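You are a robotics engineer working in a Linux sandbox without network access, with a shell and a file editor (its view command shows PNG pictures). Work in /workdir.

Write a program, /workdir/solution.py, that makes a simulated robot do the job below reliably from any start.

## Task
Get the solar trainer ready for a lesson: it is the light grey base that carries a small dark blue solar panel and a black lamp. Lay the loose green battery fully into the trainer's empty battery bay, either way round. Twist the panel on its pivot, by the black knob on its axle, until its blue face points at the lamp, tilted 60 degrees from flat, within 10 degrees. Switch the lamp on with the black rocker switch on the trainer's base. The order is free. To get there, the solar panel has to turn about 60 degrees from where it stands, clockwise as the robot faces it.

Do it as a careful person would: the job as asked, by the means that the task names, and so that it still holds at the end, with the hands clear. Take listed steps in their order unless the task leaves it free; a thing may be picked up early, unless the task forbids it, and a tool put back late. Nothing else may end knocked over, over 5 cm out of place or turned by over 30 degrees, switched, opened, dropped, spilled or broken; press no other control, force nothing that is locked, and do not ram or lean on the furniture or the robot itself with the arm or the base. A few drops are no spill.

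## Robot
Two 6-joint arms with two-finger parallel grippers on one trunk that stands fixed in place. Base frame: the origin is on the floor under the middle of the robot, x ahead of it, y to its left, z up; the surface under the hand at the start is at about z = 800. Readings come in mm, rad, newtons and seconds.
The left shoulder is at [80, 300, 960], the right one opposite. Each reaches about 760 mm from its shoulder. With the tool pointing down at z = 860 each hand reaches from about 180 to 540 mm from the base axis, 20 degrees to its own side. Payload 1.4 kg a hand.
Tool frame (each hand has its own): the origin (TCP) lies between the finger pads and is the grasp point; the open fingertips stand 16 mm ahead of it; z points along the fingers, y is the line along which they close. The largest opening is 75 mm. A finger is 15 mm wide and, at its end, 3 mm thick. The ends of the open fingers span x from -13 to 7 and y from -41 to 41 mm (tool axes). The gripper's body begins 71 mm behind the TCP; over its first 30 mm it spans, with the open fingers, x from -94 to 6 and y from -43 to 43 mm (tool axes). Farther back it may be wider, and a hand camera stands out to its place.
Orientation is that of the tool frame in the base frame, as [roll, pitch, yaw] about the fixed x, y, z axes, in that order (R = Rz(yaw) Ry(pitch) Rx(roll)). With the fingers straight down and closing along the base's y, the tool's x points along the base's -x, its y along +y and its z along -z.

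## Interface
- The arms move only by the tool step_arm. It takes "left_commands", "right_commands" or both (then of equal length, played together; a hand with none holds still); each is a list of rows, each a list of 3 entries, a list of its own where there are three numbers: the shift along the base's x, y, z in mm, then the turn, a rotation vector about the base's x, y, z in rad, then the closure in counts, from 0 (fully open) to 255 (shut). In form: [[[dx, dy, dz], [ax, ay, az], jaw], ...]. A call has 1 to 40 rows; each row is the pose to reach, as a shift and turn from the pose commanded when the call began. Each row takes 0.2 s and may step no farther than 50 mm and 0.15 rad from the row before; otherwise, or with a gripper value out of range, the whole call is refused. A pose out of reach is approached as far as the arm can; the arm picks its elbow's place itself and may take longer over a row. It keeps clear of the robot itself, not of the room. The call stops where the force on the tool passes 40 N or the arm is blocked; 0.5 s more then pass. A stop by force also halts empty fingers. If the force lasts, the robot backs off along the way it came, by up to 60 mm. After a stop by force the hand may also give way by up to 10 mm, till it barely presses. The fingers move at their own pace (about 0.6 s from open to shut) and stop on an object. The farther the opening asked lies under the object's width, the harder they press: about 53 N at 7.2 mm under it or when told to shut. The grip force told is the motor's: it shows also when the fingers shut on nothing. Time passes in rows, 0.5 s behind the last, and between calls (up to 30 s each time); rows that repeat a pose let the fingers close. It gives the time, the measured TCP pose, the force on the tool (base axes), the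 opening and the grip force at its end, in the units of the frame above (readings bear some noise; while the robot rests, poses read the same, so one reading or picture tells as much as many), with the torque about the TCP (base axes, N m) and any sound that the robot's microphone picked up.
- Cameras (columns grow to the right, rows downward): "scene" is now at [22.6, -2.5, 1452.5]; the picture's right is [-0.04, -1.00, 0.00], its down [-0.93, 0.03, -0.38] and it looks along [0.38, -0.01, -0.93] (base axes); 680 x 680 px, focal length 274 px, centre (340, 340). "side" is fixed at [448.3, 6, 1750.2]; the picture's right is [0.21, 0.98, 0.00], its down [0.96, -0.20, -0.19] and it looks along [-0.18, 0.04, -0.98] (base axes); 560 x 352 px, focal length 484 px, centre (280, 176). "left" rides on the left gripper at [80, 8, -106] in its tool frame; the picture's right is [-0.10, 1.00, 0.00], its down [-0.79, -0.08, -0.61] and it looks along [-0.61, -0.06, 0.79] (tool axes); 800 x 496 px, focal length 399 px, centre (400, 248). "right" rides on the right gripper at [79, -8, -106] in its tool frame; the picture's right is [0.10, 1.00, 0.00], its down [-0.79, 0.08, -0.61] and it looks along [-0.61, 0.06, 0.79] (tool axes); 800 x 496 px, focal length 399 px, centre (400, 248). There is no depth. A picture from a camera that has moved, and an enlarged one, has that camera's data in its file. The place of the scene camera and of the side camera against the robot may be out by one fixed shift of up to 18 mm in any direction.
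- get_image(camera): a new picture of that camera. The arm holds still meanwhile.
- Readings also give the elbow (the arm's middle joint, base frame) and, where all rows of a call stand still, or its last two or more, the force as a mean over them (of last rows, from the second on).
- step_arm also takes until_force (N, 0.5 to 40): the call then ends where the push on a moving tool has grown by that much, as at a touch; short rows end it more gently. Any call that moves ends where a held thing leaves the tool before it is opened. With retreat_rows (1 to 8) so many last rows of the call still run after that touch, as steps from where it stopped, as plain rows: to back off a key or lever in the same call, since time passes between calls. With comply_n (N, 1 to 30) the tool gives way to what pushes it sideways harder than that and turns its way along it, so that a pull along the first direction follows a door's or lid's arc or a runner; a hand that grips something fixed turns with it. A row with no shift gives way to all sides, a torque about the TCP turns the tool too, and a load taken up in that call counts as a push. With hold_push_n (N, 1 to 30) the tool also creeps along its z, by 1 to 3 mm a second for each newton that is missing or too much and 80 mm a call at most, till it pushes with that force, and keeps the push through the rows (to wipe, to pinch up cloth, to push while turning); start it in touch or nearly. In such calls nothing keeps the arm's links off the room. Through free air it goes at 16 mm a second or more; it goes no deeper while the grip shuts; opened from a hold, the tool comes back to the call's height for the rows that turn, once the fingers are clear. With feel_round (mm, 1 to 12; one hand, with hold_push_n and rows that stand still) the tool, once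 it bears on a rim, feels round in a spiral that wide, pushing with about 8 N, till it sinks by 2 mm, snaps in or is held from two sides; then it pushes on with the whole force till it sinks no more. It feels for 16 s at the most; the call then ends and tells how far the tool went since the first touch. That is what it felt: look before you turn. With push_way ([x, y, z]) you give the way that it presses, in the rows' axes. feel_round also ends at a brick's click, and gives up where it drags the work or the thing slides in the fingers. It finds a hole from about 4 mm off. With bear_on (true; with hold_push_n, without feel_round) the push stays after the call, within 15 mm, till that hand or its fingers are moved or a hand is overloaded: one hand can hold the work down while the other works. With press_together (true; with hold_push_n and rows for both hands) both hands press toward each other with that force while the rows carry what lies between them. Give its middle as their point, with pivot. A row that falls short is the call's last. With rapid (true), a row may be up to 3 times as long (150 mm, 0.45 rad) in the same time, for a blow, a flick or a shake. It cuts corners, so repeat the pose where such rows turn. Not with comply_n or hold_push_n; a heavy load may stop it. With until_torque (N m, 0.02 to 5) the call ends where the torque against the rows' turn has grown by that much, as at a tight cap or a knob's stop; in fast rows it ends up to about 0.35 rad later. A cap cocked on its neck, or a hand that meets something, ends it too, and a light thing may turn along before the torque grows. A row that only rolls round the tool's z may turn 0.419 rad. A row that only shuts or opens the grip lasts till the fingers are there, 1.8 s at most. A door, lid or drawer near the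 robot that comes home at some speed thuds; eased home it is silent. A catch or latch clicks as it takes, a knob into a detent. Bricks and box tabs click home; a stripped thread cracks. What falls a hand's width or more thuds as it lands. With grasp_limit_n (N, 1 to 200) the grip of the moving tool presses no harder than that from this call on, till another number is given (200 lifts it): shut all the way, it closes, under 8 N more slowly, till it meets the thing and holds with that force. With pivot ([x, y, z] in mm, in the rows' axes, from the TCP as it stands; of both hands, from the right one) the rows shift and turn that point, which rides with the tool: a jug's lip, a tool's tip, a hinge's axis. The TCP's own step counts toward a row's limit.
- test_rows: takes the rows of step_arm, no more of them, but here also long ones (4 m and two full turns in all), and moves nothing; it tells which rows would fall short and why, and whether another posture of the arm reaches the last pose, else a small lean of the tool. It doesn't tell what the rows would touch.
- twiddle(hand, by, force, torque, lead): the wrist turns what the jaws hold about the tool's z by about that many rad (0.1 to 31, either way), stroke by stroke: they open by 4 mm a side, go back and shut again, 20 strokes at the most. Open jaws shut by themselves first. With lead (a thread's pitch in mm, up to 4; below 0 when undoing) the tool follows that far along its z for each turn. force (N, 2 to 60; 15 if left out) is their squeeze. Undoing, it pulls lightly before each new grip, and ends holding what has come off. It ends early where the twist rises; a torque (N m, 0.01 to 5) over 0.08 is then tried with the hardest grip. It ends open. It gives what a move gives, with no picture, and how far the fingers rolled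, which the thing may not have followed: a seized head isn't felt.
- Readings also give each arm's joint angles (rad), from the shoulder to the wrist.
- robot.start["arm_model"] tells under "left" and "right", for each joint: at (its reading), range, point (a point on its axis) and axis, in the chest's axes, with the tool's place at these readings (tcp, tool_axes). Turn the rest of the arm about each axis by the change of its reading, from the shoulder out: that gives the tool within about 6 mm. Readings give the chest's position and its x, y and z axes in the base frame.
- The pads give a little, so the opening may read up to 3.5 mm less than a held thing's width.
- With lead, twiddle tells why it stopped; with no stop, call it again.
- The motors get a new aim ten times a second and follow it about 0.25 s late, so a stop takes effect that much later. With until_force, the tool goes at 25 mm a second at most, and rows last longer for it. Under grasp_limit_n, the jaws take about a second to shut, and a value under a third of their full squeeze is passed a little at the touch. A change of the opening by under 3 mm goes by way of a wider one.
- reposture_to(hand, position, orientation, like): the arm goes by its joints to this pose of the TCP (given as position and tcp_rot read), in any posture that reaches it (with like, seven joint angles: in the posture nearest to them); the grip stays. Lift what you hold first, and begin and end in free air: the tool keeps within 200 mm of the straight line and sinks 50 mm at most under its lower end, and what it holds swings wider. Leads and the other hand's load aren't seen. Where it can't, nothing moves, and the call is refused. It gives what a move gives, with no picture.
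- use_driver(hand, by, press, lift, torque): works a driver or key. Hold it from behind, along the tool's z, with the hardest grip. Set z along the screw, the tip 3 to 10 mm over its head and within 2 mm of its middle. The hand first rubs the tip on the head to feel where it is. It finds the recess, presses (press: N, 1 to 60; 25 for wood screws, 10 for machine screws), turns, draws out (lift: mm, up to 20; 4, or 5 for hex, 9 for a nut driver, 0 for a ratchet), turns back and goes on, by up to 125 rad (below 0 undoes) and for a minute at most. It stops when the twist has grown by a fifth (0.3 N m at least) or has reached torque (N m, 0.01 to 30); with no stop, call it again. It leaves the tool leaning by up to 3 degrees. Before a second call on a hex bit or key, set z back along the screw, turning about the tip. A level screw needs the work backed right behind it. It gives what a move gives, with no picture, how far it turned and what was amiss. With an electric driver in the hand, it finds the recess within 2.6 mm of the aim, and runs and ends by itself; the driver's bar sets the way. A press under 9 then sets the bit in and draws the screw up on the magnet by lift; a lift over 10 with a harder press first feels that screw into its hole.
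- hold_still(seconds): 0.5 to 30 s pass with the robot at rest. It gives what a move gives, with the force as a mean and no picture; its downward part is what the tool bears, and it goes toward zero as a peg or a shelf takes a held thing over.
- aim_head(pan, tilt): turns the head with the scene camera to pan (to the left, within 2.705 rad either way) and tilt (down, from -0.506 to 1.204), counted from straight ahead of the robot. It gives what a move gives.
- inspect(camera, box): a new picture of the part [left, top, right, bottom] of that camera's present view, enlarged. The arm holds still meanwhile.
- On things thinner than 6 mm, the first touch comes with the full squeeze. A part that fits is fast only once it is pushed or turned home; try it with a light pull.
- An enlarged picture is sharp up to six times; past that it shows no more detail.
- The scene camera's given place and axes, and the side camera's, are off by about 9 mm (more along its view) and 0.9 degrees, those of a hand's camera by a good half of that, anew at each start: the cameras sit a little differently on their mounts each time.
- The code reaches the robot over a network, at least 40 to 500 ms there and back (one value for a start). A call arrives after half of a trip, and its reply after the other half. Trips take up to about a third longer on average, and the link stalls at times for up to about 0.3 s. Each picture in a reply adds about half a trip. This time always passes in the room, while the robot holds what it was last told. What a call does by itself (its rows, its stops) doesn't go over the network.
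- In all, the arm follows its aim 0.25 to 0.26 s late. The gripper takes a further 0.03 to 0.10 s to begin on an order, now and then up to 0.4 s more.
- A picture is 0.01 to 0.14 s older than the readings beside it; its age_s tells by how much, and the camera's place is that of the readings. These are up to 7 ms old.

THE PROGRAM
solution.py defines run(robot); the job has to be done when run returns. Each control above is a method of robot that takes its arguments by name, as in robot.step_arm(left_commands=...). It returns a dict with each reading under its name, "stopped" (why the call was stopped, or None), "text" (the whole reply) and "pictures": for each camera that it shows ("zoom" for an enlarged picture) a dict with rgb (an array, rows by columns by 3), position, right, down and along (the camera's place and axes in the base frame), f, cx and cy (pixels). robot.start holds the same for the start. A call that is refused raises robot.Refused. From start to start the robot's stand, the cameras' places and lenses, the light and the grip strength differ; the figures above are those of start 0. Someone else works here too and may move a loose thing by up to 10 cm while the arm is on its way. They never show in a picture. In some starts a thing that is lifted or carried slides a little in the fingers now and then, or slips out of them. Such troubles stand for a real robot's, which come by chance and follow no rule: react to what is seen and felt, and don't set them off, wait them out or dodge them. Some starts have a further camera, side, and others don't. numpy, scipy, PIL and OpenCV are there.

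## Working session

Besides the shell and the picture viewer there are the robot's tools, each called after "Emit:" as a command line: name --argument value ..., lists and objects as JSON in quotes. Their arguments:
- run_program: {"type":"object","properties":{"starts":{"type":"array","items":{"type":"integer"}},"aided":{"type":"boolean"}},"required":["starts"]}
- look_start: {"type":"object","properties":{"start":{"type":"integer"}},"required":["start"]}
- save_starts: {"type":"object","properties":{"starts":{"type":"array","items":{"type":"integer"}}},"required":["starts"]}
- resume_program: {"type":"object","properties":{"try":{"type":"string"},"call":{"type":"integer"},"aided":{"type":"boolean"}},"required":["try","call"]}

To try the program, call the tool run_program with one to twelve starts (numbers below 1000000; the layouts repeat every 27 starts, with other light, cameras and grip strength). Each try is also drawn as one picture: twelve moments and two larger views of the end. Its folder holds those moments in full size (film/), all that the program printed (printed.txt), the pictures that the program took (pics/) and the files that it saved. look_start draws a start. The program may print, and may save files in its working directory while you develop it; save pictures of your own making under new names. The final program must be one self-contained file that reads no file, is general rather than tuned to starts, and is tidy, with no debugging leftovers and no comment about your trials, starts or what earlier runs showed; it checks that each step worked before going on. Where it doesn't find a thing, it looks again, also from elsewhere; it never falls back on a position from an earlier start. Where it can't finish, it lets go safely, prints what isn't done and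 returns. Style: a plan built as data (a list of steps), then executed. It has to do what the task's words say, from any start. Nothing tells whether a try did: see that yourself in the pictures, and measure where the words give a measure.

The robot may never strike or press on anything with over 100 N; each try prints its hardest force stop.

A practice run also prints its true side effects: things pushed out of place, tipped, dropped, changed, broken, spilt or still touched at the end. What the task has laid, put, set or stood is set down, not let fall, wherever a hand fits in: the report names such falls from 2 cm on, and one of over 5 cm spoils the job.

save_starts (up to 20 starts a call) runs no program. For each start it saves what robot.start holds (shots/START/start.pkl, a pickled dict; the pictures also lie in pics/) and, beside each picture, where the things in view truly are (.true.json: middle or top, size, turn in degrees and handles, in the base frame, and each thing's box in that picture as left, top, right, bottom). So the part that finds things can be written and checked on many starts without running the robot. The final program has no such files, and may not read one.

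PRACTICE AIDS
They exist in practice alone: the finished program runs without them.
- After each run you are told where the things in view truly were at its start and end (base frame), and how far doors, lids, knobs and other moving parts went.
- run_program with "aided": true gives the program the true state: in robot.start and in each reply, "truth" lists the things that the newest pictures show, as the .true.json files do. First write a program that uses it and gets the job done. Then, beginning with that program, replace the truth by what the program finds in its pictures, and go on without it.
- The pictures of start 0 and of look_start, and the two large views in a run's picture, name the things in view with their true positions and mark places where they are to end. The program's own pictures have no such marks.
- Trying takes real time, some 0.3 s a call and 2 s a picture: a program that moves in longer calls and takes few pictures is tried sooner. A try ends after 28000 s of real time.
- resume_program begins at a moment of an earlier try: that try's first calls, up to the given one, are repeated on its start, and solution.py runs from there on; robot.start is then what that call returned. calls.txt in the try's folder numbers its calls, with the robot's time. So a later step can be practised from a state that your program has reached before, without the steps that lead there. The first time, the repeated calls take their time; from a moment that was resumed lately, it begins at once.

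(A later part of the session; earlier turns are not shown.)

```bash
cd /workdir/dev && ls -la && cat mk.sh && wc -l p*.py dbg.py
```

```text
total 168
drwxr-xr-x 2 agent agent  4096 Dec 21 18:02 .
drwxr-xr-x 7 agent agent  4096 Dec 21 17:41 ..
-rw-r--r-- 1 agent agent  2915 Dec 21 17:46 ba.py
-rw-r--r-- 1 agent agent  1709 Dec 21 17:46 ba2.py
-rw-r--r-- 1 agent agent  5429 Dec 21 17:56 ba3.py
-rw-r--r-- 1 agent agent  2042 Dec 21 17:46 cams.pkl
-rw-r--r-- 1 agent agent  1531 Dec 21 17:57 cellfit.py
-rw-r--r-- 1 agent agent  2863 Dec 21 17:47 clear.py
-rw-r--r-- 1 agent agent   680 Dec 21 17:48 clear2.py
-rw-r--r-- 1 agent agent  3423 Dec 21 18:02 dbg.py
-rw-r--r-- 1 agent agent  1624 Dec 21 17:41 exp1.py
-rw-r--r-- 1 agent agent  1556 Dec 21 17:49 exp2.py
-rw-r--r-- 1 agent agent  1159 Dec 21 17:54 fing.py
-rw-r--r-- 1 agent agent  3626 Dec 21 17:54 fing2.py
-rw-r--r-- 1 agent agent  6160 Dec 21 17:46 fit.py
-rw-r--r-- 1 agent agent   761 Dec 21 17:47 hand.py
-rw-r--r-- 1 agent agent   957 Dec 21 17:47 handview.py
-rw-r--r-- 1 agent agent  1732 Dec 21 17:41 kin.py
-rwxr-xr-x 1 agent agent    55 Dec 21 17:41 mk.sh
-rw-r--r-- 1 agent agent   477 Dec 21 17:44 mont.py
-rw-r--r-- 1 agent agent  1265 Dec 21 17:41 mv.py
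-rw-r--r-- 1 agent agent  1775 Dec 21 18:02 offl.py
-rw-r--r-- 1 agent agent   179 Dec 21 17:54 p0_head.py
-rw-r--r-- 1 agent agent 12416 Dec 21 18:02 p1_vision.py
-rw-r--r-- 1 agent agent  4507 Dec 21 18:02 p2_models.py
-rw-r--r-- 1 agent agent  8387 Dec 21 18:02 p3_arm.py
-rw-r--r-- 1 agent agent 19316 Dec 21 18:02 p4_job.py
-rw-r--r-- 1 agent agent   764 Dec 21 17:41 reach.py
-rw-r--r-- 1 agent agent   428 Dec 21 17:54 tools.py
#!/bin/bash
cd /workdir/dev; cat "$@" > ../solution.py
    8 p0_head.py
  255 p1_vision.py
   87 p2_models.py
  167 p3_arm.py
  384 p4_job.py
   54 dbg.py
  955 total
```

```bash
cd /workdir/dev && cat p0_head.py p1_vision.py p2_models.py
```

```text
from collections import namedtuple
from itertools import product

import cv2
import numpy as np
from scipy.spatial import ConvexHull
from scipy.spatial.transform import Rotation

# ---------------------------------------------------------------- geometry

X_AXIS, Y_AXIS, Z_AXIS = np.eye(3)


def unit(v):
    v = np.asarray(v, float)
    return v / np.maximum(np.linalg.norm(v, axis=-1, keepdims=True), 1e-12)


def turn(rotvec):
    return Rotation.from_rotvec(rotvec).as_matrix()


def about(axis, degrees):
    return turn(np.radians(degrees) * np.asarray(axis, float))


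def rotvec_of(matrix):
    return Rotation.from_matrix(matrix).as_rotvec()


class Pose:
    """A rigid placement: calling it maps local points to the outer frame."""

    def __init__(self, p=(0, 0, 0), R=np.eye(3)):
        self.p, self.R = np.array(p, float), R

    def __call__(self, points):
        return np.asarray(points, float) @ self.R.T + self.p

    def __matmul__(self, other):
        return Pose(self(other.p), self.R @ other.R)

    def inverse(self):
        return Pose(-self.p @ self.R, self.R.T)

    def shifted(self, shift):
        return Pose(self.p + shift, self.R)

    def nudged(self, change, centre=None):
        """Shifted by change[:3] and turned by the rotation vector change[3:] about a centre."""
        centre = self.p if centre is None else centre
        spin = turn(change[3:6])
        return Pose(centre + spin @ (self.p - centre) + change[:3], spin @ self.R)


def box(centre, size):
    return np.array(list(product((-.5, .5), repeat=3))) * size + centre


def rounded_box(centre, size, bevel):
    return np.vstack([box(centre, np.array(size) - 2 * bevel * (1 - axis)) for axis in np.eye(3)])


def cone(a, b, radius_a, radius_b, sides=24):
    a, b = np.array(a, float), np.array(b, float)
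    w = unit(b - a)
    u = unit(np.cross(w, Z_AXIS if abs(w[2]) < .9 else X_AXIS))
    angle = np.arange(sides) * 2 * np.pi / sides
    ring = np.outer(np.cos(angle), u) + np.outer(np.sin(angle), np.cross(w, u))
    return np.vstack([a + radius_a * ring, b + radius_b * ring])


class Solid:
    """A convex body, with points spread along its edges.

    cue names the picture channel in which its outline shows (None: it only hides things).
    joints lists the normals of faces at which it goes on into another body.
    """

    def __init__(self, name, vertices, cue=None, joints=(), spacing=1.5):
        self.name, self.cue = name, cue
        hull = ConvexHull(vertices)
        faces = hull.equations
        self.planes = faces[np.unique(faces.round(4), axis=0, return_index=True)[1]]
        samples = []
        for f, (corners, neighbours) in enumerate(zip(hull.simplices, hull.neighbors)):
            for k, g in enumerate(neighbours):
                if g > f and faces[f, :3] @ faces[g, :3] < .99999:
                    a, b = vertices[np.delete(corners, k)]
                    count = max(1, int(np.linalg.norm(b - a) / spacing))
                    samples += [(a + (b - a) * (i + .5) / count, unit(b - a), faces[f, :3], faces[g, :3])
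                                for i in range(count)]
        samples = np.array(samples)
        self.points, self.tangents, self.normals = samples[:, 0], samples[:, 1], samples[:, 2:]
        self.at_joint = np.zeros(self.normals.shape[:2], bool)
        for normal in joints:
            self.at_joint |= self.normals @ normal > .999

    def outline(self, eye):
        """The indices of the edge points on its outline, and the outward direction at each."""
        facing = (np.einsum('ijk,ik->ij', self.normals, eye - self.points) > 0) & ~self.at_joint
        index = np.flatnonzero(facing[:, 0] != facing[:, 1])
        normals, joint = self.normals[index], self.at_joint[index]
        share = np.where(joint.any(1, keepdims=True), joint, True)
        return index, (normals * share[..., None]).sum(1)

    def entry(self, eye, points, margin):
        """How far along each ray from the eye (1 at its point) this body begins; inf for a miss."""
        slope = (points - eye) @ self.planes[:, :3].T
        t = (margin - self.planes[:, :3] @ eye - self.planes[:, 3]) / np.where(abs(slope) < 1e-9, 1e-9, slope)
        enter = np.where(slope < 0, t, -np.inf).max(1)
        leave = np.where(slope >= 0, t, np.inf).min(1)
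        return np.where((enter < leave) & (leave > 0), enter, np.inf)

    def distance(self, points):
        return (points @ self.planes[:, :3].T + self.planes[:, 3]).max(1)


# ---------------------------------------------------------------- fitting outlines to pictures

class Picture:
    """A picture with its lens, and channels that rise across the outline of each kind of part."""

    def __init__(self, data):
        self.rgb = data['rgb']
        self.f = float(data['f'])
        self.centre = np.array([data['cx'], data['cy']]) - .5
        self.size = np.array(self.rgb.shape[1::-1])
        axes = np.array([data['right'], data['down'], data['along']]).T
        self.told = Pose(data['position'], Rotation.from_matrix(axes).as_matrix())
        r, g, b = cv2.split(cv2.GaussianBlur(self.rgb.astype(np.float32), (0, 0), .8))
        dark = 16 * np.sqrt((r + g + b) / 3 + 10)
        self.cues = {'dark': dark, 'finger': dark, 'face': dark, 'rocker': dark,
                     'grey': 200 * (r - b) / (r + b + 30),
                     'green': 200 * (r - g) / (r + g + 30)}

    def pixels(self, camera, points):
        local = (points - camera.p) @ camera.R
        return self.centre + self.f * local[..., :2] / np.maximum(local[..., 2:], 1e-3)

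    def on_level(self, camera, pixels, height):
        """Where the rays through these pixels meet the level z = height."""
        flat = (np.asarray(pixels, float) - self.centre) / self.f
        rays = np.concatenate([flat, np.ones_like(flat[..., :1])], -1) @ camera.R.T
        return camera.p + rays * (height - camera.p[2]) / np.minimum(rays[..., 2:], -1e-6)

    def outlines(self, camera, parts, cues):
        """For each part with one of these cues: its number, unhidden outline points and their normals."""
        found = []
        for number, (solid, pose) in enumerate(parts):
            if solid.cue not in cues:
                continue
            index, outward = solid.outline(pose.inverse()(camera.p))
            if solid.cue == 'finger':
                free = ~solid.at_joint[index].any(1)
                index, outward = index[free], outward[free]
            points = pose(solid.points[index])
            spots = self.pixels(camera, points)
            keep = ((points - camera.p) @ camera.R[:, 2] > 20) & (spots > 5).all(1) & (spots < self.size - 6).all(1)
            for other, other_pose in parts:
                if other.name != solid.name and other.name not in RESTS_ON.get(solid.name, ()) and keep.any():
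                    into = other_pose.inverse()
                    depth = other.entry(into(camera.p), into(points), 1.5)
                    keep &= depth > (1e6 if other.cue == solid.cue == 'dark' else 1)
            along = unit(self.pixels(camera, points + .1 * solid.tangents[index] @ pose.R.T) - spots)
            normals = along[:, ::-1] * [1, -1]
            side = ((self.pixels(camera, points + .1 * outward @ pose.R.T) - spots) * normals).sum(1)
            if keep.any():
                found.append((number, solid.points[index[keep]], (normals * np.sign(side)[:, None])[keep]))
        return found

    def edges(self, cue, spots, normals, reach, width):
        """The offset and contrast of the best rising edge along each normal; lines thinner than width don't count."""
        half = int(round(2 * max(width, 2)))
        steps = np.arange(-2 * int(reach) - half, 2 * int(reach) + half + 1) / 2
        profile = 0
        for aside in (-1.2, 0, 1.2):
            grid = (spots + aside * normals[:, ::-1] * [1, -1])[:, None] + steps[None, :, None] * normals[:, None]
            profile = profile + cv2.remap(self.cues[cue], grid.astype(np.float32), None, cv2.INTER_LINEAR,
                                          borderMode=cv2.BORDER_REPLICATE) / 3
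        inner = np.arange(half, len(steps) - half)
        before, here, after = (profile[:, inner + k + 1] - profile[:, inner + k - 1] for k in (-1, 0, 1))
        contrast = np.minimum(profile[:, inner + half] - profile[:, inner - half], 6 * here)
        contrast = np.where((here >= before) & (here > after), contrast, 0)
        best = np.arange(len(spots)), (contrast * np.exp(-.5 * (steps[inner] / reach) ** 2)).argmax(1)
        bend = np.minimum(before[best] - 2 * here[best] + after[best], -1e-6)
        return steps[inner][best[1]] + np.clip(.25 * (before[best] - after[best]) / bend, -.5, .5), contrast[best]

    def best_shifts(self, camera, parts, cues, reach, count):
        """The shifts in the picture, in pixels, at which the outlines match best."""
        step = max(1.5, reach / 20)
        line = np.arange(-reach, reach + step / 2, step)
        shifts = np.stack(np.meshgrid(line, line), -1).reshape(-1, 2)
        score, slopes = np.zeros(len(shifts), np.float32), {}
        for number, points, normals in self.outlines(camera, parts, cues):
            solid, pose = parts[number]
            if solid.cue not in slopes:
                blurred = cv2.GaussianBlur(self.cues[solid.cue], (0, 0), step)
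                slopes[solid.cue] = np.stack(np.gradient(blurred)[::-1], -1) * step
            spots = np.rint(self.pixels(camera, pose(points[::2]))[:, None] + shifts).astype(int).clip(0, self.size - 1)
            rise = (slopes[solid.cue][spots[..., 1], spots[..., 0]] * normals[::2, None]).sum(2)
            score += rise.clip(-10, 20).sum(0)
        grid = score.reshape(len(line), -1)
        peaks = np.flatnonzero(grid == cv2.dilate(grid, np.ones((3, 3))))
        return shifts[peaks[np.argsort(-score[peaks])[:count]]]


Fit = namedtuple('Fit', 'values share count')


def match_outlines(picture, scene, values, spread, cues, reach):
    """One row for each outline point: offset of its edge, trust, noise, agreement, and slopes by the values."""
    camera, parts = scene(values)
    seen = picture.outlines(camera, parts, cues)
    if not seen:
        return np.zeros((0, 4 + len(values)))

    def place(v):
        eye, moved = scene(v)
        points = np.vstack([moved[number][1](local) for number, local, _ in seen])
        return picture.pixels(eye, points), picture.f / np.linalg.norm(points - eye.p, axis=1)

    spots, per_mm = place(values)
    normals = np.vstack([n for _, _, n in seen])
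    owner = np.concatenate([[number] * len(local) for number, local, _ in seen])
    offset, contrast, trust = np.zeros((3, len(spots)))
    reach *= max(1, np.median(per_mm) / 3)
    for number, _, _ in seen:
        own, cue = owner == number, parts[number][0].cue
        offset[own], contrast[own] = picture.edges(cue, spots[own], normals[own], reach, per_mm[own].mean())
        trust[own] = np.clip((contrast[own] - 10) / 20, 0, 1) * (.06 if cue == 'grey' else .2)
    noise = np.maximum(.5, .25 * per_mm)
    agree = (abs(offset) < 2.5 * noise) & (contrast > 15)
    slopes = [((place(values + step)[0] - spots) * normals).sum(1) / step.sum() for step in np.diag(spread * 1e-3)]
    return np.column_stack([offset, trust, np.maximum(noise, reach / 4), agree, *slopes])


def fit_outlines(views, start, spread, cues, reaches=(12, 8, 5, 3, 2, 2)):
    """Adjusts a scene's values until its outlines lie on the edges of the pictures.

    Each view is a picture and a function from the values to (camera, parts). The values are
    expected near zero, each within its spread. The result also tells the share and the count
    of the outline points that lie on an edge.
    """
    values, spread = np.array(start, float), np.array(spread, float)
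    for reach in reaches:
        rows = np.vstack([match_outlines(picture, scene, values, spread, cues, reach) for picture, scene in views])
        if not len(rows):
            return Fit(values, 0., 0)
        (offset, trust, noise, agree), slopes = rows[:, :4].T, rows[:, 4:]
        change = np.zeros(len(values))
        for _ in range(5):
            weight = trust / (noise * (1 + ((offset - slopes @ change) / noise) ** 2 / 2)) ** 2
            change = np.linalg.solve(slopes.T @ (slopes * weight[:, None]) + np.diag(spread ** -2),
                                     slopes.T @ (weight * offset) - values / spread ** 2)
        values = values + change
    return Fit(values, float(agree.mean()), int(agree.sum()))


def best_fit(fits):
    return max(fits, key=lambda fit: fit.count * fit.share)


# ---------------------------------------------------------------- shapes (mm)
# The trainer's frame has its origin on the bench under the middle of the base, z up,
# x along the panel's axle toward the knob, and y from the lamp toward the panel.

BASE_SIZE = np.array([160.5, 300.5, 30.])
BAY = np.array([-35., -43., 37.])        # the middle of a cell that lies fully in the empty bay
AXLE = np.array([-15., 60., 82.])
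KNOB = np.array([51., 60., 82.])
KNOB_RADIUS = 11.5
ROCKER = np.array([39., -110., 34.])
ROCKER_TILT = 7.                         # degrees either way; on, its end toward +x is down
CELL_RADIUS, CELL_LENGTH = 7., 50.

FIXED_PARTS = [(solid, Pose()) for solid in (
    Solid('base', rounded_box([0, 0, 15], BASE_SIZE, 3.5), 'grey', spacing=4),
    Solid('bay', rounded_box([-35, -43, 32.7], [61.7, 25, 5.4], .6), 'dark'),
    Solid('full bay', rounded_box([-35, -75, 32.7], [61.7, 25, 5.4], .6), 'dark'),
    Solid('other cell', cone([-61, -76, 37], [-9, -76, 37], 7.5, 7.5, 12)),
    Solid('display', box([45, -40, 30.2], [22.5, 64.4, .4]), 'dark', spacing=2),
    Solid('bezel', box([39, -110, 30.2], [30.6, 21, .4]), 'dark'),
    Solid('post', box([-67, 60, 59], [4, 12, 58])),
    Solid('post', box([37, 60, 59], [4, 12, 58])),
    Solid('knob', cone([42.7, 60, 82], [59.2, 60, 82], KNOB_RADIUS, KNOB_RADIUS), 'dark'),
    Solid('pole', cone([0, -122, 30], [0, -122, 160], 6, 6, 12)),
    Solid('shade', cone([0, -135, 179.6], [0, -86.2, 150.3], 13.6, 29.7), 'dark', spacing=4))]
PANEL_FRAME = Solid('frame', box([0, 0, 0], [98, 90, 5]))
PANEL_FACE = Solid('face', box([0, 0, 3], [89.6, 81.6, .2]), 'face', spacing=2)
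ROCKER_BODY = Solid('rocker', rounded_box([0, 0, 0], [25, 14.6, 7], 1.2), 'rocker')
RESTS_ON = {'face': ('frame',), 'bay': ('base',), 'full bay': ('base',), 'display': ('base',),
            'bezel': ('base',), 'rocker': ('base', 'bezel'), 'cell': ('base', 'bay')}
TRAINER_CUES = ('dark', 'grey', 'face')

# A cell's frame has its x along the axis, from the gold end to the green end.
CELL_GREEN = Solid('cell', np.vstack([cone([-13.5, 0, 0], [23.2, 0, 0], 7, 7), cone([23.3, 0, 0], [24.2, 0, 0], 6.9, 6)]),
                   'green', joints=[-X_AXIS], spacing=1)
CELL_GOLD = Solid('cell', cone([-24, 0, 0], [-13.5, 0, 0], 7, 7, 12), spacing=4)


def trainer_parts(panel, rocker=-ROCKER_TILT):
    hinge = Pose(AXLE, about(X_AXIS, panel))
    return FIXED_PARTS + [(PANEL_FRAME, hinge), (PANEL_FACE, hinge), (ROCKER_BODY, Pose(ROCKER, about(Y_AXIS, rocker)))]


def cell_parts(pose):
    return [(CELL_GREEN, pose), (CELL_GOLD, pose)]


def finger_solids(side):
    """One finger in tool axes, with its pad at y = 0."""
    def section(z, back, front, thick, thick_behind=2):
        return [[x, side * y, z] for x, y in ((back, 0), (front, 0), (front, thick), (back, thick_behind))]
    name, waist = f'finger {side}', section(-12.6, -28.1, 6.4, 6.6)
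    return [Solid(name, np.array(section(16, -7.2, 3.8, 2) + section(14.2, -8.6, 6, 2.1) + waist),
                  'finger', joints=[-Z_AXIS], spacing=1),
            Solid(name, np.array(waist + section(-52.8, -54.8, 8.1, 21.4)), 'finger', joints=[Z_AXIS, -Z_AXIS], spacing=2.5),
            Solid(name, np.array(section(-42, -66, -3, 22, 22) + section(-71, -85, -6, 27, 27)), spacing=6)]


FINGERS = [(side, solid) for side in (1, -1) for solid in finger_solids(side)]
HAND_BODY = [Solid('hand', vertices, spacing=6) for vertices in (
    box([-42, 0, -71], [86, 96, 28]), box([-82, 0, -92], [26, 32, 24]), cone([-44, 0, -80], [-44, 0, -195], 30, 30, 12))]
CAMERA_MOUNT = [Solid('hand', vertices, spacing=6) for vertices in (
    box([35, 0, -116], [100, 20, 10]), box([88, 0, -116], [30, 36, 30]))]
WRIST = np.array([-44., 0., -167.])
FINGER_END = np.array([[x, y, z] for x, z in ((-7.2, 16), (3.8, 16), (6, 14.2)) for y in (-2, 2)])
FINGERS_DOWN = np.diag([-1., 1., -1.])


def hand_parts(tool, width):
    return ([(solid, tool.shifted(tool.R[:, 1] * side * width / 2)) for side, solid in FINGERS]
            + [(solid, tool) for solid in HAND_BODY])


def attitude(yaw, pitch, roll):
    """Fingers down, then pitched ahead, rolled about x and yawed, in degrees."""
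    return about(Z_AXIS, yaw) @ about(X_AXIS, roll) @ about(Y_AXIS, -pitch) @ FINGERS_DOWN


def tool_pose(point, R, tool_point):
    """The tool's pose in which one of its points lies at the given point."""
    return Pose(point - R @ tool_point, R)


def backed_off(pose, distance):
    return pose.shifted(-distance * pose.R[:, 2])
```

```bash
cd /workdir/dev && cat p3_arm.py dbg.py
```

```text
# ---------------------------------------------------------------- the arms

class Trouble(Exception):
    """A try at a step went wrong; the text says how."""


class Chain:
    """The kinematics of one arm in the robot's base frame."""

    def __init__(self, model, chest):
        self.joints = [i for i, axis in enumerate(model['axis']) if np.any(axis)]
        self.at, self.limits, points, axes = (np.array(model[key], float)[self.joints]
                                              for key in ('at', 'range', 'point', 'axis'))
        self.points, self.axes = chest(points), unit(axes) @ chest.R.T
        self.tool = chest @ Pose(model['tcp'], Rotation.from_matrix(np.array(model['tool_axes']).T).as_matrix())

    def forward(self, angles):
        link, points, axes = Pose(), [], []
        for point, axis, spin in zip(self.points, self.axes, turn(self.axes * (angles - self.at)[:, None])):
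            points.append(link(point))
            axes.append(link.R @ axis)
            link = link @ Pose(point - spin @ point, spin)
        return link @ self.tool, np.array(points), np.array(axes)

    def solve(self, target, angles):
        """The joint angles for a tool pose, from a guess; None if it is out of reach."""
        for _ in range(30):
            tool, points, axes = self.forward(angles)
            error = np.r_[target.p - tool.p, 200 * rotvec_of(target.R @ tool.R.T)]
            if np.linalg.norm(error) < .5:
                return angles
            slopes = np.vstack([np.cross(axes, tool.p - points).T, 200 * axes.T])
            change = np.linalg.solve(slopes.T @ slopes + 50 * np.eye(len(angles)), slopes.T @ error)
            angles = np.clip(angles + change * min(1, .4 / abs(change).max()), *self.limits.T)
        return None

    def slack(self, angles):
        """How far the nearest joint is from its limit, or the elbow from being stretched (rad)."""
        return min((angles - self.limits[:, 0]).min(), (self.limits[:, 1] - angles).min(), (angles[2] - .5) / 2)


def poses_between(start, end, step, step_turn):
    shift, spin = end.p - start.p, rotvec_of(end.R @ start.R.T)
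    count = int(max(1, np.ceil(np.linalg.norm(shift) / step), np.ceil(np.linalg.norm(spin) / step_turn)))
    return [start.nudged(np.r_[shift, spin] * (i + 1) / count) for i in range(count)]


class Arm:
    """One arm. Its poses are true poses in the trainer's frame: the readings, set right by the hand's camera."""

    def __init__(self, world, side):
        self.world, self.side = world, side
        start = world.robot.start
        self.chain = Chain(start['arm_model'][side], Pose(start['chest position'], np.array(start['chest axes']).T))
        self.offset, self.twist = np.zeros(3), np.eye(3)
        self.mount = None       # the camera in tool axes
        self.held = None        # the held cell in tool axes
        self.jaw = 0

    def reading(self, name):
        return self.world.readings[f'{self.side}_{name}']

    @property
    def width(self):
        return self.reading('width')

    @property
    def angles(self):
        return np.array(self.reading('joint angles'))[self.chain.joints]

    @property
    def read_pose(self):
        return Pose(self.reading('position'), Rotation.from_euler('xyz', self.reading('tcp_rot')).as_matrix())

    @property
    def tool(self):
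        read = self.world.trainer.inverse() @ self.read_pose
        return Pose(read.p + self.offset, self.twist @ read.R)

    def set_right(self, tool):
        read = self.world.trainer.inverse() @ self.read_pose
        self.offset, self.twist = tool.p - read.p, tool.R @ read.R.T

    def follow(self, poses, **options):
        """Plays the poses as rows and returns the reply's reason for a stop, if any."""
        now, axes = self.tool, self.world.trainer.R
        for first in range(0, len(poses), 40):
            rows = [[(axes @ (pose.p - now.p)).tolist(), (axes @ rotvec_of(pose.R @ now.R.T)).tolist(), self.jaw]
                    for pose in poses[first:first + 40]]
            reply = self.world.call('step_arm', **{f'{self.side}_commands': rows}, **options)
            if reply['stopped']:
                return reply['stopped']
            now = poses[first:first + 40][-1]
        return None

    def move(self, *targets, step=12., step_turn=.07):
        poses = [self.tool]
        for target in targets:
            poses += poses_between(poses[-1], target, step, step_turn)
        stop = self.follow(poses[1:] + poses[-1:])
        if stop:
            raise Trouble(f'the {self.side} arm {stop}')

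    def settle(self, target, within=1., rounds=6, point=(0, 0, 12)):
        """Moves until a point of the tool has got there, against the friction of the joints."""
        for _ in range(rounds):
            now = self.tool
            if np.linalg.norm(target(point) - now(point)) < within and np.linalg.norm(rotvec_of(target.R @ now.R.T)) < .025:
                break
            self.move(target, step=6.)

    def grip(self, width, force=None):
        self.jaw = int(np.clip(round(255 * (1 - width / 75)), 0, 255))
        self.follow([self.tool] * 4, **({'grasp_limit_n': force} if force else {}))

    def survey(self, poses, width, ignore=()):
        """The least room round the arm (mm) and the least slack of its joints over these poses."""
        cloud = np.vstack([pose(solid.points[::2]) for solid, pose in hand_parts(Pose(), width)]
                          + [solid.points for solid in CAMERA_MOUNT]
                          + ([self.held(CELL_GREEN.points[::20]), self.held(CELL_GOLD.points)] if self.held else []))
        bulk = np.r_[np.zeros(len(cloud)), [36] * 2, [48] * 2, [42] * 3]
        allowance = np.r_[np.where(cloud[:, 2] > -5, 10., 0.), np.zeros(7)]
        room, slack, angles = np.inf, np.inf, self.angles
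        for pose in poses:
            angles = self.chain.solve(self.world.trainer @ Pose(pose.p - self.offset, self.twist.T @ pose.R), angles)
            if angles is None:
                return -np.inf, -np.inf
            slack = min(slack, self.chain.slack(angles))
            _, joints, axes = self.chain.forward(angles)
            elbow, wrist_joint = self.world.trainer.inverse()(joints[2:4]) + self.offset
            wrist, housing = pose(WRIST), axes[4] @ self.world.trainer.R
            housing = -housing * np.sign(housing @ pose.R[:, 0])
            points = np.vstack([pose(cloud), wrist + 20 * housing, wrist + 45 * housing, (wrist + wrist_joint) / 2,
                                wrist_joint + np.outer([0, .25, .5, .75], elbow - wrist_joint)])
            room = min(room, (points[:, 2] - bulk + allowance).min())
            for solid, placed in trainer_parts(self.world.panel):
                if solid.name not in ignore:
                    room = min(room, (solid.distance(placed.inverse()(points)) - bulk + allowance).min())
        return room, slack

    def travel(self, target, width=None):
        """Goes to a pose by the first of some routes that keeps clear of the trainer and the bench."""
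        now, width = self.tool, self.width if width is None else width
        enough = min(18., *(self.survey([pose], max(width, self.width))[0] - 2 for pose in (now, target)))

        def near(pose):
            return pose.shifted(X_AXIS * min(0, -150 - pose.p[0]))

        routes = [[], [near(target)], [near(now)], [near(now), near(target)],
                  [backed_off(target, 60)], [backed_off(now, 60)],
                  [backed_off(now, 60), near(backed_off(now, 60))], [near(backed_off(target, 60)), backed_off(target, 60)],
                  [now.shifted(40 * Z_AXIS), near(now.shifted(40 * Z_AXIS)), near(target.shifted(40 * Z_AXIS))]]
        best = -np.inf, None
        for route in routes:
            stops = [now, *route, target]
            room = self.survey([pose for a, b in zip(stops, stops[1:]) for pose in poses_between(a, b, 15, .12)],
                               max(width, self.width))[0]
            best = max(best, (room, route), key=lambda option: option[0])
            if room >= enough:
                break
        if best[0] < min(enough, 4) or best[1] is None:
            raise Trouble(f'the {self.side} arm has no clear way')
        if not self.held:
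            self.jaw = int(round(255 * (1 - width / 75)))
        self.move(*best[1], target, step=14. if self.held else 25., step_turn=.1)



# ---- development only
import pickle, time, traceback
np.set_printoptions(precision=1, suppress=True, linewidth=200)
DBG = dict(n=0, shots=[], t=0, truth={}, world=None)
def say(*a): print('[%d %.0fs]' % (DBG['n'], DBG['t']), *a)
def _wrap(cls, name, after):
    f = getattr(cls, name)
    def g(self, *a, **k):
        r = f(self, *a, **k); after(self, r, *a, **k); return r
    setattr(cls, name, g)
def _overlay(tag, pic, camera, parts, cues):
    im = pic.rgb.copy()
    for k, P, n in pic.outlines(camera, parts, cues):
        for u in pic.pixels(camera, parts[k][1](P)): cv2.circle(im, (int(round(u[0])), int(round(u[1]))), 0 if 'green' not in cues else 1, (255, 0, 255), -1)
    cv2.putText(im, '%d %s' % (DBG['n'], tag), (5, 20), 0, .6, (0, 255, 255), 2)
    cv2.imwrite('ov_%03d_%s.jpg' % (DBG['n'], tag), im[..., ::-1], [1, 90])
    DBG['shots'].append(dict(n=DBG['n'], tag=tag, cam=(camera.p, camera.R), f=pic.f, centre=pic.centre))
def _call(self, r, control, **k):
    DBG['n'] += 1; DBG['t'] = r.get('time') or DBG['t']; DBG['world'] = self
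    for t in r.get('truth') or []: DBG['truth'][t['name']] = t
    if r.get('stopped'): say('STOP', r['stopped'])
    for key in r:
        if 'reach' in key or 'sound' in key or 'heard' in key or 'micro' in key: say('  !!', key, r[key])
    if control == 'step_arm':
        side = 'left' if 'left_commands' in k else 'right'; a = self.arms[side]
        if VERBOSE: say('   ', side[0], len(k[side + '_commands']), np.array(k[side + '_commands'][-1][0]), '-> tip', a.tool([0, 0, 12]), 'F', a.reading('ft_force'), 'w', a.width, a.reading('gripper_force'))
_wrap(World, 'call', _call)
def _loc(self, r, picture, guess, spread, search, hand=(), panel_spread=.01):
    cam, fit = r
    say('cam %.2f/%d' % (fit.share, fit.count), fit.values[:3], np.degrees(fit.values[3:6]), 'panel %.1f' % (self.panel + fit.values[6]))
    _overlay('cam', picture, cam, trainer_parts(self.panel + fit.values[6], self.rocker) + [(s, cam @ p) for s, p in hand], TRAINER_CUES + ('rocker',))
_wrap(World, 'locate_camera', _loc)
def _true_cell():
    T = DBG['truth']
    if 'green cell' in T and 'solar trainer' in T: return 'true', np.array(T['green cell']['centre']) - [*T['solar trainer']['centre'][:2], 800], T['green cell']['yaw'], T['green cell']['tilt']
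    return ()
def _cell(self, r, sights, guess, spread, *a, **k):
    cell, fit = r; x = cell.R[:, 0]
    say('cell %.2f/%d' % (fit.share, fit.count), cell.p, 'yaw %.1f tilt %.1f' % (np.degrees(np.arctan2(x[1], x[0])), np.degrees(np.arcsin(x[2]))), *_true_cell())
    for i, s in enumerate(sights): _overlay('cell%d' % i, s.picture, s.camera, cell_parts(cell) + self.parts + s.hiding, ('green',))
_wrap(World, 'fit_cell', _cell)
_wrap(World, 'find_trainer', lambda self, r: say('trainer', self.trainer.p, np.degrees(rotvec_of(self.trainer.R))))
_wrap(World, 'measure_panel', lambda self, r: say('panel %.1f' % r, DBG['truth'].get('solar panel', {}).get('now')))
_wrap(World, 'calibrate', lambda self, r, arm: say('mount', arm.side, arm.mount and arm.mount.p))
_wrap(Arm, 'grip', lambda self, r, *a, **k: say('grip', a, self.width, self.reading('gripper_force'), 'tip', self.tool([0, 0, 12])))
VERBOSE = True
_run = run
def run(robot):
    try: _run(robot)
    except Exception: traceback.print_exc(file=__import__('sys').stdout)
    finally:
        pickle.dump(DBG['shots'], open('shots.pkl', 'wb'))
        print('-' * 1500)
```

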